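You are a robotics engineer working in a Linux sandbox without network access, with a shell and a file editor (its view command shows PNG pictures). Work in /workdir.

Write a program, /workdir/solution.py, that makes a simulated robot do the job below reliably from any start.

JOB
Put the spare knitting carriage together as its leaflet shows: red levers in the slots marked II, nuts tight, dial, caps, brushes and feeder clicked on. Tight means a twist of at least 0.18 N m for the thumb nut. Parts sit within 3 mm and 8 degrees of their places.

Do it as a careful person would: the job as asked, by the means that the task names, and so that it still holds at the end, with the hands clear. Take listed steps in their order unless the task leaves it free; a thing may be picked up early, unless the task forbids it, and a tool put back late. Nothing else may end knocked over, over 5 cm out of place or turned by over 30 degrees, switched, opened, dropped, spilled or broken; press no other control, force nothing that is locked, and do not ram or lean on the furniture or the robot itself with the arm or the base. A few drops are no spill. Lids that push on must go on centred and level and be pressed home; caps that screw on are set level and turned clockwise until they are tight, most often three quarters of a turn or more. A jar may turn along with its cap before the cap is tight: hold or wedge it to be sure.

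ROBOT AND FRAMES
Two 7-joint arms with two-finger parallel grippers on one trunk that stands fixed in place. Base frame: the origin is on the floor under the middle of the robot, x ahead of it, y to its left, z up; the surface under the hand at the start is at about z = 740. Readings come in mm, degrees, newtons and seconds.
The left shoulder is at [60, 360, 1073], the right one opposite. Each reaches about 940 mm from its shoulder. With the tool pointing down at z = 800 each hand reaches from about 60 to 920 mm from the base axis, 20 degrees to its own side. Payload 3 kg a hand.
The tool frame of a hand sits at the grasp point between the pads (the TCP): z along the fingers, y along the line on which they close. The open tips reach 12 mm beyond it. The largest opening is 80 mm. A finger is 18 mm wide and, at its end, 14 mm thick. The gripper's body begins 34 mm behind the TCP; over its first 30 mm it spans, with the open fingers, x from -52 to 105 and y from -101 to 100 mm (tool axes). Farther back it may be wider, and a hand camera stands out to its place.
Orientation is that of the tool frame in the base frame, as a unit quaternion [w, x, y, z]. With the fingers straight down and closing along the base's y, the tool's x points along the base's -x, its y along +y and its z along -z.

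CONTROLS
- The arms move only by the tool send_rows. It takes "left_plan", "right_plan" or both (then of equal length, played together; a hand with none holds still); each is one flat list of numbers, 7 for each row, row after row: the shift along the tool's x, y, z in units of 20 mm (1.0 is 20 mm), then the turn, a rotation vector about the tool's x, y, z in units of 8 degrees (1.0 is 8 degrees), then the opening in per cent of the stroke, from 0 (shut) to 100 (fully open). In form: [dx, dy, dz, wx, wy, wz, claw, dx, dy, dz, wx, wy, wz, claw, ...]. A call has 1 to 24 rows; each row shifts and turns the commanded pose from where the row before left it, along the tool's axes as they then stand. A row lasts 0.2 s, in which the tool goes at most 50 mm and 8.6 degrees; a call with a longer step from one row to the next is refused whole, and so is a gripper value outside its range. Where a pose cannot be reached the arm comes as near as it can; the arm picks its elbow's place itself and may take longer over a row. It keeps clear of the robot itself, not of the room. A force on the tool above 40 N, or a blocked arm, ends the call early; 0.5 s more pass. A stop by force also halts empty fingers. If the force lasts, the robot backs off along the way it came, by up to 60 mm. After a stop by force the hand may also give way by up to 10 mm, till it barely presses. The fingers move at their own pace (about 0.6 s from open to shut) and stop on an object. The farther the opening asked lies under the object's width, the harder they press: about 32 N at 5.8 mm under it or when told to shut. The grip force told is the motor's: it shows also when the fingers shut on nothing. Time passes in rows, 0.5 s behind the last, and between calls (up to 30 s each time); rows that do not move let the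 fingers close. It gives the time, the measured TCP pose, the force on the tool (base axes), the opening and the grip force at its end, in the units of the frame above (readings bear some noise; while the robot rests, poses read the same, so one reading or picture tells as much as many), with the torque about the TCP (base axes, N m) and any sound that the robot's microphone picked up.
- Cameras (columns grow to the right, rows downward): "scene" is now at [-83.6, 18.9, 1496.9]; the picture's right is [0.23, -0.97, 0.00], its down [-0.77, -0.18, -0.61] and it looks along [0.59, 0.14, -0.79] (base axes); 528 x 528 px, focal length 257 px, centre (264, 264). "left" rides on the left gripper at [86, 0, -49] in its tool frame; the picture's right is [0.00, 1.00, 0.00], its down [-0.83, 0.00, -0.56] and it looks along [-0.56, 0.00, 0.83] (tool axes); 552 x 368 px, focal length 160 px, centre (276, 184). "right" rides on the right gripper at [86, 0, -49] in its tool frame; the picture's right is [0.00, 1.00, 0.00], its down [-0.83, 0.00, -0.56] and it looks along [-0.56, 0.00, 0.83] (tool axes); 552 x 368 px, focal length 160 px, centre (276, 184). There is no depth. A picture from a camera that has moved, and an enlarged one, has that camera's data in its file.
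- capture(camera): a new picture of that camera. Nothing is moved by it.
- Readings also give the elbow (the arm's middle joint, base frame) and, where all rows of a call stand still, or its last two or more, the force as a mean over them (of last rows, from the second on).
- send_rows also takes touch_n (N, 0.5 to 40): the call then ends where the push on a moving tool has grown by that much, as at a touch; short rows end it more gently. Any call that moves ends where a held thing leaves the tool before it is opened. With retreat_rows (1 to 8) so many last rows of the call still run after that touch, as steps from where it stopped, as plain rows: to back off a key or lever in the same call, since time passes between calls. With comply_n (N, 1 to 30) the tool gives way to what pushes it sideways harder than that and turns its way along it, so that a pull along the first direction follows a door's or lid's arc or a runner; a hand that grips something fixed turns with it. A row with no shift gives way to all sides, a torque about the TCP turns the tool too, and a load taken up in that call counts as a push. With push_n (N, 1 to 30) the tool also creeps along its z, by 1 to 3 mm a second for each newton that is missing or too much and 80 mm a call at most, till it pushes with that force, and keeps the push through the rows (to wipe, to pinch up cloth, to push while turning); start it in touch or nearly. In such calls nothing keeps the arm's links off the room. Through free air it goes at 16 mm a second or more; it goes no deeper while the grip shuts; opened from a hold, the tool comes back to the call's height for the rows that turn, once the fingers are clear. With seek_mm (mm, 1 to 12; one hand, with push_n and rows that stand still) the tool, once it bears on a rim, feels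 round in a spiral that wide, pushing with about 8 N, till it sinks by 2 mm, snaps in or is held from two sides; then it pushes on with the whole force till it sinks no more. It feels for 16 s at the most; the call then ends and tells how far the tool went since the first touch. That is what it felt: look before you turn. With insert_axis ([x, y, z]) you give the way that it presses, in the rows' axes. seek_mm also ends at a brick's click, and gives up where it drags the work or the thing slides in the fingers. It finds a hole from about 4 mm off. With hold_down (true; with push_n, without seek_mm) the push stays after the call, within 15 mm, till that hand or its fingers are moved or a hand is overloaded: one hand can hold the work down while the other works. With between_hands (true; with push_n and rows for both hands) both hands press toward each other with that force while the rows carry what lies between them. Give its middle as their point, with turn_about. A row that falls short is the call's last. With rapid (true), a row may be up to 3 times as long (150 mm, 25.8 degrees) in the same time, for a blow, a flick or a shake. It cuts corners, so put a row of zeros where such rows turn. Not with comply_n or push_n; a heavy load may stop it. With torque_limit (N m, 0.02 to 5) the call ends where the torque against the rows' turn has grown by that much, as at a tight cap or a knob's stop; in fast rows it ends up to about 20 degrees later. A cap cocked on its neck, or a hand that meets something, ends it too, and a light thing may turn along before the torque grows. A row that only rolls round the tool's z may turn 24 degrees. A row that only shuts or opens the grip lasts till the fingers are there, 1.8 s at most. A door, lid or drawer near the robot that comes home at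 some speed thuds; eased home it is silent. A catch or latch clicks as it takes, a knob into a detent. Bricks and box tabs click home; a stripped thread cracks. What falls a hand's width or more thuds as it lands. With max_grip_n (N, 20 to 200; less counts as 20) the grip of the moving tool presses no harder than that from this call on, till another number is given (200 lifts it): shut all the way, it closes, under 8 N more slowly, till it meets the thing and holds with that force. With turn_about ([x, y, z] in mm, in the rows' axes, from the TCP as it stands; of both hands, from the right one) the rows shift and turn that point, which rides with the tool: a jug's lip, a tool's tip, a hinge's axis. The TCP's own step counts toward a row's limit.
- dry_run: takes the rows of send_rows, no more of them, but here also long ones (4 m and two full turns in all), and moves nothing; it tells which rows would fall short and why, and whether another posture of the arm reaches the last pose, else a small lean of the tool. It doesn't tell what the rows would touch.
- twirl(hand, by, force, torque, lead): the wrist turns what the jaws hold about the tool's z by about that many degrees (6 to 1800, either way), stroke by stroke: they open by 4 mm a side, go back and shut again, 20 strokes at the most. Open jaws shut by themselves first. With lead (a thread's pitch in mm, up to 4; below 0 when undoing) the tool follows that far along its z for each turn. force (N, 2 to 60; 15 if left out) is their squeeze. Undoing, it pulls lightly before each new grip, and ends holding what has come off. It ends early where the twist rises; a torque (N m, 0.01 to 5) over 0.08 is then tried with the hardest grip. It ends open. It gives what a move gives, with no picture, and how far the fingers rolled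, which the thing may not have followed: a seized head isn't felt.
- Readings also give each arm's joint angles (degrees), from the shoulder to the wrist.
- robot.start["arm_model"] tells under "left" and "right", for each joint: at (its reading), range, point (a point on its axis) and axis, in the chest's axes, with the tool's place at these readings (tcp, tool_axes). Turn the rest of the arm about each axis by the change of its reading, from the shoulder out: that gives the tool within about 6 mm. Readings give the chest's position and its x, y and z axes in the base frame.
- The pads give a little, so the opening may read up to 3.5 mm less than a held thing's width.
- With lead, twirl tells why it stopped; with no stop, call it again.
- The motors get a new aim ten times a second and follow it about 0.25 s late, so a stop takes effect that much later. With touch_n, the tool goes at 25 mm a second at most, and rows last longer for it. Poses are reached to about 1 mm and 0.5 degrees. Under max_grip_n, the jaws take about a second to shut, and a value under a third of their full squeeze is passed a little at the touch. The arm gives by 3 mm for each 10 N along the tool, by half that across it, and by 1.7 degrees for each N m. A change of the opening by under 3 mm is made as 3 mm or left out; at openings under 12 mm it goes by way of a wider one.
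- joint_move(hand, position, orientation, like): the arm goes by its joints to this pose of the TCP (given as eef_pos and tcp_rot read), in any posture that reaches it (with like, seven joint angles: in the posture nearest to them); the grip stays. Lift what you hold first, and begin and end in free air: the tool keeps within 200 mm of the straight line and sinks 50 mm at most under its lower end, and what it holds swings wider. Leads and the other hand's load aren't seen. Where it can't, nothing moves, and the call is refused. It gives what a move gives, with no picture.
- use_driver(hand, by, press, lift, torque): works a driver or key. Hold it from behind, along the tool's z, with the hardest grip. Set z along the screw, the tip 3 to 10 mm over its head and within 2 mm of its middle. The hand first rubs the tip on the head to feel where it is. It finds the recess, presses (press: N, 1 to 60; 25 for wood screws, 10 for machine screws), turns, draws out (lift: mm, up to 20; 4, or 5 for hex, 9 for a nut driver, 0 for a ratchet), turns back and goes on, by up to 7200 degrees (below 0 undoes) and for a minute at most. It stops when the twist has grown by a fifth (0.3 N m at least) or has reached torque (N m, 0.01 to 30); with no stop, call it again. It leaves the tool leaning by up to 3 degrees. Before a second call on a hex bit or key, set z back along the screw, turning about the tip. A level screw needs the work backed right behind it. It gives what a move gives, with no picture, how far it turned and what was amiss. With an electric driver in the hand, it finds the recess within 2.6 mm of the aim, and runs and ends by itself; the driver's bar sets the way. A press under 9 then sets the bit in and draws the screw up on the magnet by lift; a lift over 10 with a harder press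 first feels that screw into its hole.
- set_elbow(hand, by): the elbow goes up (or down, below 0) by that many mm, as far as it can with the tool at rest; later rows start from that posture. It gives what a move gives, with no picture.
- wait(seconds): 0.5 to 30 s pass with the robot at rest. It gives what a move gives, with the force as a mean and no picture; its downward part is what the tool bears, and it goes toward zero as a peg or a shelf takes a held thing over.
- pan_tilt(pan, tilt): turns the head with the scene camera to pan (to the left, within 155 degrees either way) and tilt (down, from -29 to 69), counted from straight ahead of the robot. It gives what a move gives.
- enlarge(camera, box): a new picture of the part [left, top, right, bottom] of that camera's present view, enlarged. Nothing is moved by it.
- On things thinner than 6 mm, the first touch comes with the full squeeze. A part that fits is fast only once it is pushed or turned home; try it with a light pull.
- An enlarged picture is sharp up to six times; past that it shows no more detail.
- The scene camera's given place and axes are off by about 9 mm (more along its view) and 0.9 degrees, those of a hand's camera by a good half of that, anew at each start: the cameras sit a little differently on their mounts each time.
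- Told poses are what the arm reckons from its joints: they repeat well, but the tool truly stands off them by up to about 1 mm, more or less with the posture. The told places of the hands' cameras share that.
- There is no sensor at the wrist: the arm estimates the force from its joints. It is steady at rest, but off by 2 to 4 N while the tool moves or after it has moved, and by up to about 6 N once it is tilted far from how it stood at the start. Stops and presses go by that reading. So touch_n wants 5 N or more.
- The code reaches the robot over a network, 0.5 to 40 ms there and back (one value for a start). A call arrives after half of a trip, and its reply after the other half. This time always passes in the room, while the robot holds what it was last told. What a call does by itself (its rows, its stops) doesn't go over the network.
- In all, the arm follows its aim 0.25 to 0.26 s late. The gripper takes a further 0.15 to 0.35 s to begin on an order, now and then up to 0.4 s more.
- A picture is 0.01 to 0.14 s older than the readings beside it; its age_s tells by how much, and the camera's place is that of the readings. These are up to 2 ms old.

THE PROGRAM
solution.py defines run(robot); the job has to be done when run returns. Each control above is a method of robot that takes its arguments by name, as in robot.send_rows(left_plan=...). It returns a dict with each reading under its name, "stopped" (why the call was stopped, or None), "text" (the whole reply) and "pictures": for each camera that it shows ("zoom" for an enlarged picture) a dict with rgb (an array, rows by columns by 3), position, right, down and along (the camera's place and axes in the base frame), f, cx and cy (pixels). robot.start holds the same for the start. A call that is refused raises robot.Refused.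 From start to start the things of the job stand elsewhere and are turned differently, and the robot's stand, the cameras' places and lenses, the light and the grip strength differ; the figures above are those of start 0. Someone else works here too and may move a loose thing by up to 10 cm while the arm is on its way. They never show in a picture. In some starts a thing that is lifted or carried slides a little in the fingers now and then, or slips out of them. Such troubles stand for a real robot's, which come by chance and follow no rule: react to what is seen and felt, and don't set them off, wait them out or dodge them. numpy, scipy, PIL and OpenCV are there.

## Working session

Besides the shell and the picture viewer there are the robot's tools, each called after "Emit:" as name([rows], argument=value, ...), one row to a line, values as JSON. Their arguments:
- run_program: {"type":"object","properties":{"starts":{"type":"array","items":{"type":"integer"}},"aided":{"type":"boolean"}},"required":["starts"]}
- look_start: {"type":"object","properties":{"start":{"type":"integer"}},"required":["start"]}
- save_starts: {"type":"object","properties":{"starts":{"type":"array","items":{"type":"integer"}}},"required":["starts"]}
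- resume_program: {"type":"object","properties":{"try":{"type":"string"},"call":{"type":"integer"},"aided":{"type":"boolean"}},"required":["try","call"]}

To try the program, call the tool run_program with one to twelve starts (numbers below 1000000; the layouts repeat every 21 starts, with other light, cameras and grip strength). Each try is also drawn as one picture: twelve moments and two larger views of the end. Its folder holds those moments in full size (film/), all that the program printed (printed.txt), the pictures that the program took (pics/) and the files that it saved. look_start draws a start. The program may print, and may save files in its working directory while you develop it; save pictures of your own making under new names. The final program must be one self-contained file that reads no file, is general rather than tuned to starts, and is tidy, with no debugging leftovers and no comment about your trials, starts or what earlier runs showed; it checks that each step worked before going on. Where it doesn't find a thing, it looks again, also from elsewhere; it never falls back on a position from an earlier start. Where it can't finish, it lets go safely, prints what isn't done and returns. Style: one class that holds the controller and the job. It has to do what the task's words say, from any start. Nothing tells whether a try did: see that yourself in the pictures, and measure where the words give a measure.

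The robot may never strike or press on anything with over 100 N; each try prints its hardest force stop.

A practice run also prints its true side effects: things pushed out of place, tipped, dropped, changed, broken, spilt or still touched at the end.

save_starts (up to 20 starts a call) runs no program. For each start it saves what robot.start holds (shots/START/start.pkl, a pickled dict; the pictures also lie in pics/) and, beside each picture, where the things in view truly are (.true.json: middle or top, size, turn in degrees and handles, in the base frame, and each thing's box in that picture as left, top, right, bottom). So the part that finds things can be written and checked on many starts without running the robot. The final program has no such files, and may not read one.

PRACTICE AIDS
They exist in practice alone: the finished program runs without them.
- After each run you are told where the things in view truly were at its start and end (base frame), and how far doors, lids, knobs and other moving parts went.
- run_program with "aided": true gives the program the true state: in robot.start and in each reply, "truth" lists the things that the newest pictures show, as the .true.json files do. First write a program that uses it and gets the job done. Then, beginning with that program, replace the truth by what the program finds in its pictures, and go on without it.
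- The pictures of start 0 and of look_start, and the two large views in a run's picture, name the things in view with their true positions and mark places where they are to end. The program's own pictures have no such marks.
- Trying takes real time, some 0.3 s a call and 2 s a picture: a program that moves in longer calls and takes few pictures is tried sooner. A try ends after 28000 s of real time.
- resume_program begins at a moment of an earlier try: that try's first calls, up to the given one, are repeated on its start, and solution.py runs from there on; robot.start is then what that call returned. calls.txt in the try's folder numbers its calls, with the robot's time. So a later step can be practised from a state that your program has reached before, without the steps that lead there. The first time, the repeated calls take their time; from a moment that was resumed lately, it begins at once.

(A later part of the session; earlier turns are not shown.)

View /tmp/m.png

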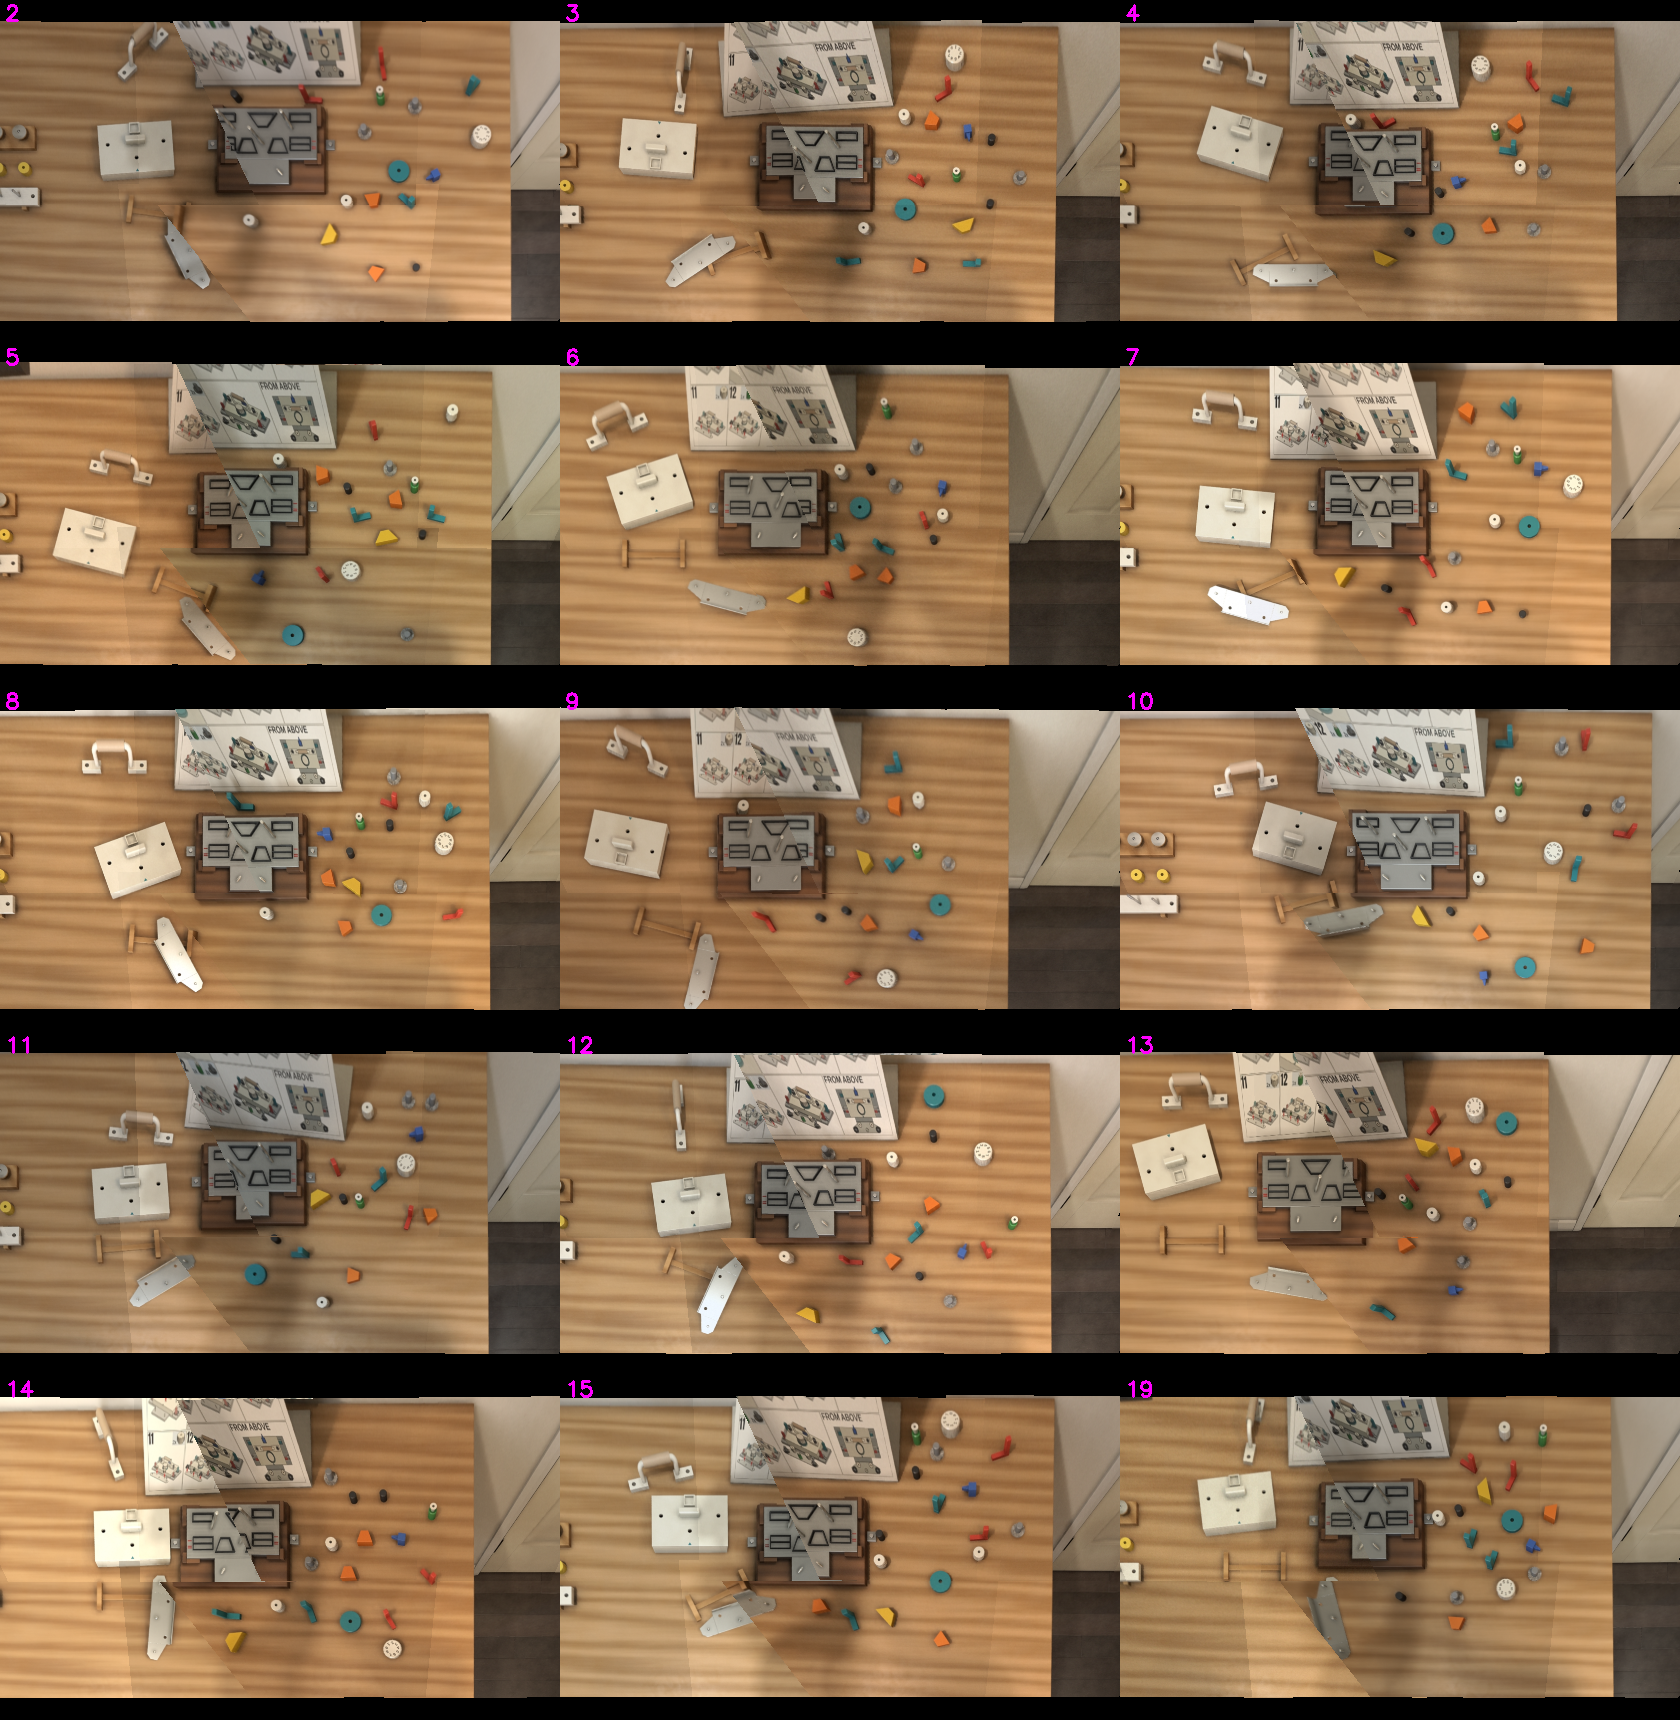

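```bash
cd /workdir && ls -R . | head -80 && cat src/a_geom.py
```

```text
.:
dev
pics
runs
shots
solution.py
src
start0
sv

./dev:
base.py
cal0.py
cal1.py
cal2.py
cal3.py
cal4.py
cal5.py
cal6.py
e1.py
e2.py
e3.py
e4.py
e5.py
e6.py
fitdev.py
geo.py
mont.py
mosaic.py

./pics:

./runs:
002_start1
003_start0
004_start0
005_start0
006_start0
007_start0
008_start0
008_start1
008_start16
009_start10
009_start2
009_start3
009_start4
009_start5
009_start6
009_start7
009_start8
009_start9
010_start11
010_start12
010_start13
010_start14
010_start15
010_start17
010_start18
010_start19

./runs/002_start1:
pics

./runs/002_start1/pics:
000_left.json
000_left.png
000_right.json
000_right.png
000_scene.json
000_scene.png

./runs/003_start0:
a_base.json
a_base.png
a_l.json
a_l.png
a_leaf.json
a_leaf.png
a_ll.json
import cv2
import numpy as np
from scipy.spatial.transform import Rotation


# ---------------------------------------------------------------- poses (4 x 4 matrices, mm and degrees)

def pose(position=(0, 0, 0), turn=(0, 0, 0)):
    """A pose from a position and a rotation vector."""
    T = np.eye(4)
    T[:3, :3] = Rotation.from_rotvec(turn, degrees=True).as_matrix()
    T[:3, 3] = position
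    return T


def flat(x, y, z=0.0, yaw=0.0):
    return pose((x, y, z), (0, 0, yaw))


def inv(T):
    out = np.eye(4)
    out[:3, :3] = T[:3, :3].T
    out[:3, 3] = -T[:3, :3].T @ T[:3, 3]
    return out


def apply(T, points):
    return np.asarray(points, float) @ T[:3, :3].T + T[:3, 3]


def turn_of(T):
    return Rotation.from_matrix(T[:3, :3]).as_rotvec(degrees=True)


def yaw_of(T):
    return float(np.degrees(np.arctan2(-T[0, 1], T[1, 1])))


def tilt_of(T):
    return float(np.degrees(np.arccos(np.clip(T[2, 2], -1, 1))))


def wrap(angle):
    return (angle + 180.0) % 360.0 - 180.0


def unit(v):
    v = np.asarray(v, float)
    return v / np.maximum(np.linalg.norm(v, axis=-1, keepdims=True), 1e-9)


def lifted(T, dz):
    return pose((0, 0, dz)) @ T


# ---------------------------------------------------------------- shapes

def rect(x0, x1, y0, y1):
    return np.array([[x0, y0], [x1, y0], [x1, y1], [x0, y1]], float)


def circle(radius, x=0.0, y=0.0, sides=36):
    a = np.arange(sides) * 2 * np.pi / sides
    return np.stack([x + radius * np.cos(a), y + radius * np.sin(a)], 1)


def grown(outline, by):
    """A counter-clockwise outline with all its sides moved outward."""
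    along = unit(np.roll(outline, -1, 0) - outline)
    out = np.stack([along[:, 1], -along[:, 0]], 1)
    before = np.roll(out, 1, 0)
    return outline + by * (out + before) / (1 + (out * before).sum(1, keepdims=True))


def ring(outline, z):
    return np.column_stack([outline, np.full(len(outline), float(z))])


def loft(rings, creases=True, solid=True, polarity=0):
    """A surface through a stack of rings: its edges, and its faces if it is a convex solid.

    Edges show where they form the contour; sharp ones also as creases. A polarity of 1 says that the
    surface is darker than what lies beside it.
    """
    rings = np.asarray(rings, float)
    nxt = np.roll(rings, -1, 1)
    side = unit(np.cross(nxt[1:] - rings[:-1], rings[1:] - nxt[:-1]))
    axis = unit(np.cross(rings[0, 1] - rings[0, 0], rings[0, 2] - rings[0, 1]))
    cap = np.broadcast_to(axis, side[:1].shape)
    top = cap if solid else -cap
    a = np.concatenate([rings, rings[:-1]]).reshape(-1, 3)
    b = np.concatenate([nxt, rings[1:]]).reshape(-1, 3)
    n1 = np.concatenate([-cap, side, np.roll(side, 1, 1)]).reshape(-1, 3)
    n2 = np.concatenate([side, top, side]).reshape(-1, 3)
    solids = []
    if solid:
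        normals = np.concatenate([side.reshape(-1, 3), [-axis, axis]])
        points = np.concatenate([rings[:-1].reshape(-1, 3), [rings[0, 0], rings[-1, 0]]])
        solids = [dict(normals=normals, offsets=(normals * points).sum(1), corners=rings.reshape(-1, 3))]
    return dict(a=a, b=b, n1=n1, n2=n2, sharp=creases & ((n1 * n2).sum(1) < 0.85),
                polarity=np.full(len(a), polarity), solids=solids)


def prism(outline, z0, z1, **style):
    return loft([ring(outline, z0), ring(outline, z1)], **style)


def lathe(profile, x=0.0, y=0.0, sides=36, **style):
    return loft([ring(circle(r, x, y, sides), z) for r, z in profile], **style)


def rim(inner, width, z0, z1, lead=0.01, depth=0.01, **style):
    """The wall round a pocket, with a lead-in at its inner edge."""
    outer = grown(inner, width)
    return loft([ring(outer, z0), ring(outer, z1), ring(grown(inner, lead), z1), ring(inner, z1 - depth),
                 ring(inner, z0)], solid=False, **style)


def mark(outline, z):
    """A line on a level face, such as the mouth of a hole."""
    a = ring(outline, z)
    up = np.tile([0.0, 0.0, 1.0], (len(a), 1))
    return dict(a=a, b=np.roll(a, -1, 0), n1=up, n2=up, sharp=np.ones(len(a), bool),
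                polarity=np.zeros(len(a), int), solids=[])


def join(*shapes):
    out = {key: np.concatenate([s[key] for s in shapes]) for key in shapes[0] if key != 'solids'}
    out['solids'] = [solid for s in shapes for solid in s['solids']]
    return out


def moved(shape, T):
    R = T[:3, :3]
    solids = [dict(normals=s['normals'] @ R.T, offsets=s['offsets'] + s['normals'] @ R.T @ T[:3, 3],
                   corners=apply(T, s['corners'])) for s in shape['solids']]
    return dict(shape, a=apply(T, shape['a']), b=apply(T, shape['b']), n1=shape['n1'] @ R.T,
                n2=shape['n2'] @ R.T, solids=solids)


def hidden(points, eye, solids, margin):
    """Which points have one of the solids, grown by the margin, between them and the eye."""
    out = np.zeros(len(points), bool)
    for solid in solids:
        start = points @ solid['normals'].T - solid['offsets'] - margin
        end = solid['normals'] @ eye - solid['offsets'] - margin
        with np.errstate(divide='ignore', invalid='ignore'):
            cross = start / (start - end)
        enter = np.where(start > 0, np.where(end < 0, cross, 2.0), 0.0).max(1)
        leave = np.where((start <= 0) & (end > 0), cross, 1.0).min(1)
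        out |= enter < leave
    return out


def visible_edges(shape, eye, spacing):
    """Points on the edges that the eye sees, as edge numbers and fractions, and which lie on a contour."""
    a, b = shape['a'], shape['b']
    front1 = ((eye - a) * shape['n1']).sum(1) > 0
    front2 = ((eye - a) * shape['n2']).sum(1) > 0
    contour = front1 != front2
    edges = np.flatnonzero(contour | (shape['sharp'] & front1))
    seen_length = np.linalg.norm(np.cross(b[edges] - a[edges], unit(eye - a[edges])), axis=1)
    ends = np.cumsum(seen_length)
    if len(edges) == 0:
        return edges, np.zeros(0), np.zeros(0, bool)
    at = np.arange(spacing / 2, ends[-1], spacing)
    k = np.searchsorted(ends, at)
    edges, fraction = edges[k], 1 - (ends[k] - at) / seen_length[k]
    points = a[edges] + fraction[:, None] * (b[edges] - a[edges])
    keep = ~hidden(points + 0.3 * unit(eye - points), eye, shape['solids'], -0.03)
    return edges[keep], fraction[keep], contour[edges[keep]]


# ---------------------------------------------------------------- pictures

def project(view, points):
    """Pixels of points that are given in the camera's frame."""
    return points[..., :2] / np.maximum(points[..., 2:], 1.0) * view['f'] + view['centre']


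def pixels_at(image, uv):
    uv = (uv - 0.5).astype(np.float32)
    return cv2.remap(image, uv[..., 0], uv[..., 1], cv2.INTER_LINEAR, borderMode=cv2.BORDER_REPLICATE)


def edge_samples(view, shape, T, spacing_px=6.0, screens=()):
    """Edge points of a shape at T (camera frame) that the picture can show, with their image normals."""
    eye = inv(T)[:3, 3]
    distance = np.linalg.norm(apply(T, shape['a'].mean(0)))
    edges, fraction, contour = visible_edges(shape, eye, spacing_px * distance / view['f'])
    along = shape['b'][edges] - shape['a'][edges]
    points = shape['a'][edges] + fraction[:, None] * along
    seen = apply(T, points)
    uv = project(view, seen)
    tangent = unit(project(view, apply(T, points + 0.05 * unit(along))) - uv)
    normal = np.stack([tangent[:, 1], -tangent[:, 0]], 1)
    outward = project(view, apply(T, points + 0.05 * (shape['n1'][edges] + shape['n2'][edges]))) - uv
    normal *= np.where((outward * normal).sum(1) < 0, -1, 1)[:, None]
    height, width = view['rgb'].shape[:2]
    keep = (seen[:, 2] > 15) & (uv > 3).all(1) & (uv < [width - 3, height - 3]).all(1)
    keep[keep] = ~hidden(seen[keep], np.zeros(3), screens, 0.6)
    return dict(points=points[keep], uv=uv[keep], normal=normal[keep], contour=contour[keep],
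                polarity=(shape['polarity'][edges] * contour)[keep], edges=edges[keep], fraction=fraction[keep])


def find_edges(view, samples, reach):
    """For each sample, how far along its normal the picture's edge lies (pixels), and its strength."""
    uv, normal = samples['uv'], samples['normal']
    step = 0.5 if reach <= 6 else 1.0
    offsets = np.arange(-reach - 2 * step, reach + 2.01 * step, step)
    line = uv[:, None] + offsets[None, :, None] * normal[:, None]
    tangent = np.stack([-normal[:, 1], normal[:, 0]], 1)[:, None]
    profile = sum(pixels_at(view['tone'], line + k * tangent) for k in (-2, -1, 0, 1, 2)) / 5
    slope = (profile[:, 2:] - profile[:, :-2]) / (2 * step)
    strength = np.linalg.norm(slope, axis=2)
    strength[samples['polarity'][:, None] * slope[..., 0] < 0] = 0
    middle = strength[:, 1:-1]
    peak = (middle >= strength[:, :-2]) & (middle > strength[:, 2:])
    offsets = offsets[2:-2]
    merit = peak * np.sqrt(middle) * np.exp(-0.5 * (offsets / reach) ** 2 * 1.5)
    k, rows = merit.argmax(1), np.arange(len(uv))
    before, best, after = strength[rows, k], strength[rows, k + 1], strength[rows, k + 2]
    shift = 0.5 * (before - after) / np.minimum(before - 2 * best + after, -1e-9)
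    return offsets[k] + step * np.clip(shift, -1, 1), best * peak[rows, k]


def tone_of(rgb):
    """Brightness and two colour differences on a logarithmic scale, in which shadows change little."""
    log = cv2.GaussianBlur(np.log(rgb.astype(np.float32) + 40.0), (0, 0), 0.8)
    mix = np.array([[0.333, 0.333, 0.333], [1.2, -1.2, 0.0], [0.6, 0.6, -1.2]], np.float32)
    return log @ mix.T


def block(outline, z0, z1, bevel, **style):
    """A prism with rounded-off edges."""
    edge = unit(np.roll(outline, -1, 0) - outline)
    cut = np.stack([outline - bevel * np.roll(edge, 1, 0), outline + bevel * edge], 1).reshape(-1, 2)
    inner = grown(cut, -0.8 * bevel)
    return loft([ring(inner, z0), ring(cut, z0 + bevel), ring(cut, z1 - bevel), ring(inner, z1)],
                **{'creases': False, **style})
```

```bash
cd /workdir && cat dev/fitdev.py dev/base.py dev/e6.py dev/cal1.py
```

```text
import sys, json; sys.path.insert(0,'/workdir/src'); sys.path.insert(0,'/workdir/dev')
from a_geom import *
from scipy.optimize import least_squares
np.set_printoptions(precision=2, suppress=True, linewidth=170)
def load(fn):
    j=json.load(open(fn+'.json')); rgb=cv2.imread(fn+'.png')[...,::-1].copy()
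    T=np.eye(4); T[:3,:3]=Rotation.from_matrix(np.array([j['right'],j['down'],j['along']]).T).as_matrix(); T[:3,3]=j['position']
    return dict(rgb=rgb,tone=tone_of(rgb),f=j['f'],centre=np.array([j['cx'],j['cy']]),told=T,name=fn,j=j)
def overlay(view,shape,T,screens=(),z=1):
    s=edge_samples(view,shape,T,4,screens); im=cv2.resize(view['rgb'],None,fx=z,fy=z,interpolation=cv2.INTER_CUBIC)
    if len(s['uv'])==0: return im
    off,st=find_edges(view,s,3)
    for (u,v),o,t in zip(s['uv'],off,st):
        cv2.circle(im,(int((u*z-.5)*8),int((v*z-.5)*8)),5,(0,255,0) if abs(o)<1 and t>.012 else (255,0,255),-1,cv2.LINE_AA,3)
    return im
def sheet(ims,cols,fn='/tmp/m.png',scale=1):
    h=max(i.shape[0] for i in ims); w=max(i.shape[1] for i in ims); M=np.zeros((h*((len(ims)+cols-1)//cols),w*cols,3),np.uint8)
    for k,i in enumerate(ims): M[k//cols*h:k//cols*h+i.shape[0],k%cols*w:k%cols*w+i.shape[1]]=i
    if scale!=1: M=cv2.resize(M,None,fx=scale,fy=scale,interpolation=cv2.INTER_AREA)
    cv2.imwrite(fn,M[...,::-1])
def joint(views,model,x0,sig,reaches=(12,8,5,3,3,2,2),screens=None,spacing=5):
    """model(x) -> shape, [T_cam_obj per view]"""
    x=np.array(x0,float); x0=x.copy(); sig=np.array(sig,float)
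    for reach in reaches:
        shape,Ts=model(x); obs=[]
        for k,(v,T) in enumerate(zip(views,Ts)):
            s=edge_samples(v,shape,T,spacing,screens(v) if screens else ())
            if len(s['uv'])==0: obs.append(None); continue
            off,st=find_edges(v,s,reach); w=np.clip(st/.04,0,1)*(st>.008)
            obs.append((s,s['uv']+off[:,None]*s['normal'],w))
        def res(x):
            shape,Ts=model(x); out=[]
            for v,T,o in zip(views,Ts,obs):
                if o is None: continue
                s,tg,w=o; e=s['edges']; P=shape['a'][e]+s['fraction'][:,None]*(shape['b'][e]-shape['a'][e])
                out.append(((project(v,apply(T,P))-tg)*s['normal']).sum(1))
            return np.concatenate(out)
        w=np.concatenate([o[2] for o in obs if o is not None])
        r=res(x); J=np.stack([(res(x+1e-3*np.eye(len(x))[i])-r)/1e-3 for i in range(len(x))],1)
        d=np.zeros(len(x))
        for it in range(8):
            e=r+J@d; W=w/(1+(e/max(.4,reach/5))**2)/4
            d=-np.linalg.solve(J.T@(W[:,None]*J)+np.diag(sig**-2.),J.T@(W*r)+(x-x0)/sig**2)
        x+=d; e=r+J@d
    print('median |e|',np.median(abs(e[w>.3])).round(3),'inl',np.mean((abs(e)<1)&(w>.3)).round(2))
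    return x,np.sqrt(np.diag(np.linalg.inv(J.T@(W[:,None]*J)+np.diag(sig**-2.))))
def fingers(width=80):
    return [prism(rect(-11,11,a,b),-60,14)['solids'][0] for a,b in ((width/2-2,width/2+22),(-width/2-22,-width/2+2))]
MOUNT=np.eye(4); MOUNT[:3,:3]=np.array([[0,1,0],[-0.8257,0,-0.5641],[-0.5641,0,0.8257]]).T; MOUNT[:3,3]=[86,0,-49]
def fscreens(v,width=80):
    return moved(dict(prism(rect(0,1,0,1),0,1),solids=fingers(width)),inv(MOUNT))['solids']
import numpy as np, json, pickle
from scipy.spatial.transform import Rotation as Rot
from PIL import Image

def q2R(q):
    return Rot.from_quat([q[1], q[2], q[3], q[0]]).as_matrix()
def R2q(R):
    q = Rot.from_matrix(R).as_quat()
    return [float(q[3]), float(q[0]), float(q[1]), float(q[2])]
def Rz(a): return Rot.from_euler('z', a, degrees=True).as_matrix()
def Ry(a): return Rot.from_euler('y', a, degrees=True).as_matrix()
def Rx(a): return Rot.from_euler('x', a, degrees=True).as_matrix()
DOWN = np.diag([-1., 1., -1.])

class B:
    def __init__(s, robot):
        s.r = robot; s.last = robot.start; s.n = 0
        s.cmd = {h: s.pose(h) for h in ('left', 'right')}
        s.grip = {h: min(100., s.last[h + '_gripper_width'] / .8) for h in ('left', 'right')}
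    def pose(s, h):
        return np.array(s.last[h + '_eef_pos'], float), q2R(s.last[h + '_tcp_rot'])
    def rows(s, h, p, R, step=45., turn=8., grip=None):
        p0, R0 = s.pose(h)
        rv = Rot.from_matrix(R0.T @ R).as_rotvec()
        n = max(1, int(np.ceil(max(np.linalg.norm(p - p0) / step, np.degrees(np.linalg.norm(rv)) / turn))))
        if grip is not None: s.grip[h] = grip
        out = []
        for i in range(n):
            Ri = R0 @ Rot.from_rotvec(rv * i / n).as_matrix()
            out.append(list(Ri.T @ (p - p0) / n / 20) + list(np.degrees(rv) / n / 8) + [s.grip[h]])
        return out
    def move(s, h, p, R, step=45., turn=8., grip=None, **kw):
        rows = s.rows(h, np.array(p, float), R, step, turn, grip)
        for i in range(0, len(rows), 24):
            s.last = s.r.send_rows(**{h + '_plan': [float(v) for r in rows[i:i + 24] for v in r]}, **kw)
            if s.last['stopped']:
                print('stopped', s.last['stopped']); break
        return s.last
    def save(s, name, pic):
        Image.fromarray(np.asarray(pic['rgb']).astype(np.uint8)).save(name + '.png')
        json.dump({k: (np.asarray(v).tolist()) for k, v in pic.items() if k != 'rgb'}, open(name + '.json', 'w'))
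    def zoom(s, cam, box, name):
        r = s.r.enlarge(camera=cam, box=[int(v) for v in box]); s.save(name, r['pictures']['zoom']); return r['pictures']['zoom']
    def cap(s, cam, name):
        r = s.r.capture(camera=cam); s.save(name, r['pictures'][cam]); return r['pictures'][cam]
    def look(s, h, target, name, size=60., ):
        p, R = s.pose(h)
        C = p + R @ np.array([86., 0, -49]); a = R @ np.array([-0.565, 0, 0.825]); r = R[:, 1]; d = np.cross(a, r)
        v = np.array(target) - C
        u, w = 276 + 159.6 * (v @ r) / (v @ a), 184 + 159.6 * (v @ d) / (v @ a)
        hh = max(31, min(184, 159.6 * size / 2 / (v @ a))); hw = hh * 1.5
        u = np.clip(u, hw, 552 - hw); w = np.clip(w, hh, 368 - hh)
        z = s.zoom(h, [round(u - hw), round(w - hh), round(u + hw), round(w + hh)], name)
        j = json.load(open(name + '.json')); j['tcp'] = p.tolist(); j['R'] = R.tolist(); j['hand'] = h
        json.dump(j, open(name + '.json', 'w'))
    def view(s, h, target, yaw, back, height, name, size=60., tilt=0.):
        R = Rz(yaw) @ Ry(tilt) @ DOWN
        C = np.array([target[0], target[1], 740 + height]) + Rz(yaw) @ np.array([-back, 0, 0])
        p = C - R @ np.array([86., 0, -49])
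        p0, R0 = s.pose(h)
        if np.linalg.norm((p - p0)[:2]) > 30 or True:
            zz = max(p[2], p0[2], 850)
            if p0[2] < zz - 3: s.move(h, [p0[0], p0[1], zz], R0)
            s.move(h, [p[0], p[1], zz], R)
        s.move(h, p, R)
        s.last = s.r.wait(seconds=0.5)
        e = np.linalg.norm(s.pose(h)[0] - p)
        if e > 2: print(name, 'off by', e)
        s.look(h, target, name, size)
def run(robot):
    b = B(robot)
    R = Ry(-7) @ DOWN
    rl = b.rows('left', np.array([390, 400, 1170.]), R); rr = b.rows('right', np.array([390, -230, 1170.]), R)
    n = max(len(rl), len(rr)); z = [[0] * 6 + [100]]
    b.last = robot.send_rows(left_plan=[float(v) for r in rl + z * (n + 1 - len(rl)) for v in r], right_plan=[float(v) for r in rr + z * (n + 1 - len(rr)) for v in r])
    k = 0
    for h, y in (('left', 400), ('right', -230)):
        p, R = b.pose(h)
        C = p + R @ np.array([86., 0, -49]); a = R @ np.array([-0.565, 0, 0.825]); r = R[:, 1]; d = np.cross(a, r)
        for x0, x1 in ((260, 600), (550, 1000)):
            for y0, y1 in ((y - 360, y + 30), (y - 30, y + 360)):
                v = np.array([[x, yy, 750] for x in (x0, x1) for yy in (y0, y1)]) - C
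                u, w = 276 + 159.6 * (v @ r) / (v @ a), 184 + 159.6 * (v @ d) / (v @ a)
                hh = max(np.ptp(w), np.ptp(u) / 1.5) / 2; hw = hh * 1.5
                u = np.clip((u.max() + u.min()) / 2, hw, 552 - hw); w = np.clip((w.max() + w.min()) / 2, hh, 368 - hh)
                b.zoom(h, [round(u - hw), round(w - hh), round(u + hw), round(w + hh)], 's%d' % k); k += 1
from fitdev import *
R='runs/005_start0/'
V=[load(R+f'base{k}') for k in range(6)]+[load(R+f'bz{k}') for k in range(7)]+[load(R+'base6')]
P=dict(lead=1.2,depth=1.5,h=3.5,w=2.8,sx0=-20.6,sx1=8.6,sy=36,sb=20,st=9.5,rx0=40.4,rx1=67.6,rb=29.4,rt=10.3,ly0=65.4,ly1=110.6,ax0=-15.2,ax1=-3,bx0=-1,bx1=11.2,lw=2,tx0=52.4,tx1=67.6,ty0=65.4,ty1=110.6,tw=2.8,
 px0=-35,px1=85,py=125,postx=35.5,posty=68,pr=4,ph=40,ph2=40,stx=-71,sty=43,sth=14,str=3,gx=-94,gy=59,gz=0)
def base(p):
    g=type('g',(),p); out=[]
    k=dict(creases=False,polarity=1,lead=g.lead,depth=g.depth)
    for s in (1,-1):
        out.append(rim(np.array([[g.sx0,s*g.sy-g.sb],[g.sx1,s*g.sy-g.st],[g.sx1,s*g.sy+g.st],[g.sx0,s*g.sy+g.sb]]),g.w,0,g.h,**k))
        y=sorted((s*g.ly0,s*g.ly1))
        out.append(rim(rect(g.ax0,g.ax1,*y),g.lw,0,g.h,**k)); out.append(rim(rect(g.bx0,g.bx1,*y),g.lw,0,g.h,**k))
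        out.append(rim(rect(g.tx0,g.tx1,*sorted((s*g.ty0,s*g.ty1))),g.tw,0,g.h,**k))
        out.append(lathe([(g.pr,0),(g.pr,g.ph2-1.),(g.pr-1.,g.ph2)],g.postx,s*g.posty))
        out.append(lathe([(g.str,0),(g.str,g.sth-1.),(g.str-1.,g.sth)],g.stx,s*g.sty))
    out.append(lathe([(g.pr,0),(g.pr,g.ph-1.),(g.pr-1.,g.ph)]))
    out.append(rim(np.array([[g.rx0,-g.rt],[g.rx1,-g.rb],[g.rx1,g.rb],[g.rx0,g.rt]]),g.w,0,g.h,**k))
    out.append(mark(rect(g.px0,g.px1,-g.py,g.py),0)); out.append(mark(rect(g.gx,g.px0,-g.gy,g.gy),g.gz))
    return join(*out)
n=len(P); names=list(P)
def model(x):
    shape=base(dict(zip(names,x[:n]))); X=pose(x[n:n+3],x[n+3:n+6]); B=flat(*x[n+6:n+10])
    return shape,[inv(v['told']@X@pose(x[n+10+6*k:n+13+6*k],x[n+13+6*k:n+16+6*k]))@B for k,v in enumerate(V)]
t=[4.47,4.69,1.63];r=[.17,.63,.34]
x0=np.r_[list(P.values()),t,r,639.8,149.37,759.4,0,np.zeros(6*len(V))]
sig=np.r_[[2]*n,3,3,3,1,1,1,5,5,1,2,[.4,.4,.4,.1,.1,.1]*len(V)]
x,sd=joint(V,model,x0,sig,screens=fscreens,reaches=(8,5,3,3,2,2,2))
print({k:round(float(v),2) for k,v in zip(names,x)}); print(sd[:n])
print(x[n:n+10],sd[n:n+10]); print(x[n+10:].reshape(-1,6))
shape,Ts=model(x)
sheet([overlay(V[k],shape,Ts[k],fscreens(0)) for k in (0,1,4,6,7,12)],3)
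np.save('/tmp/x1.npy',x[n:n+10])
```

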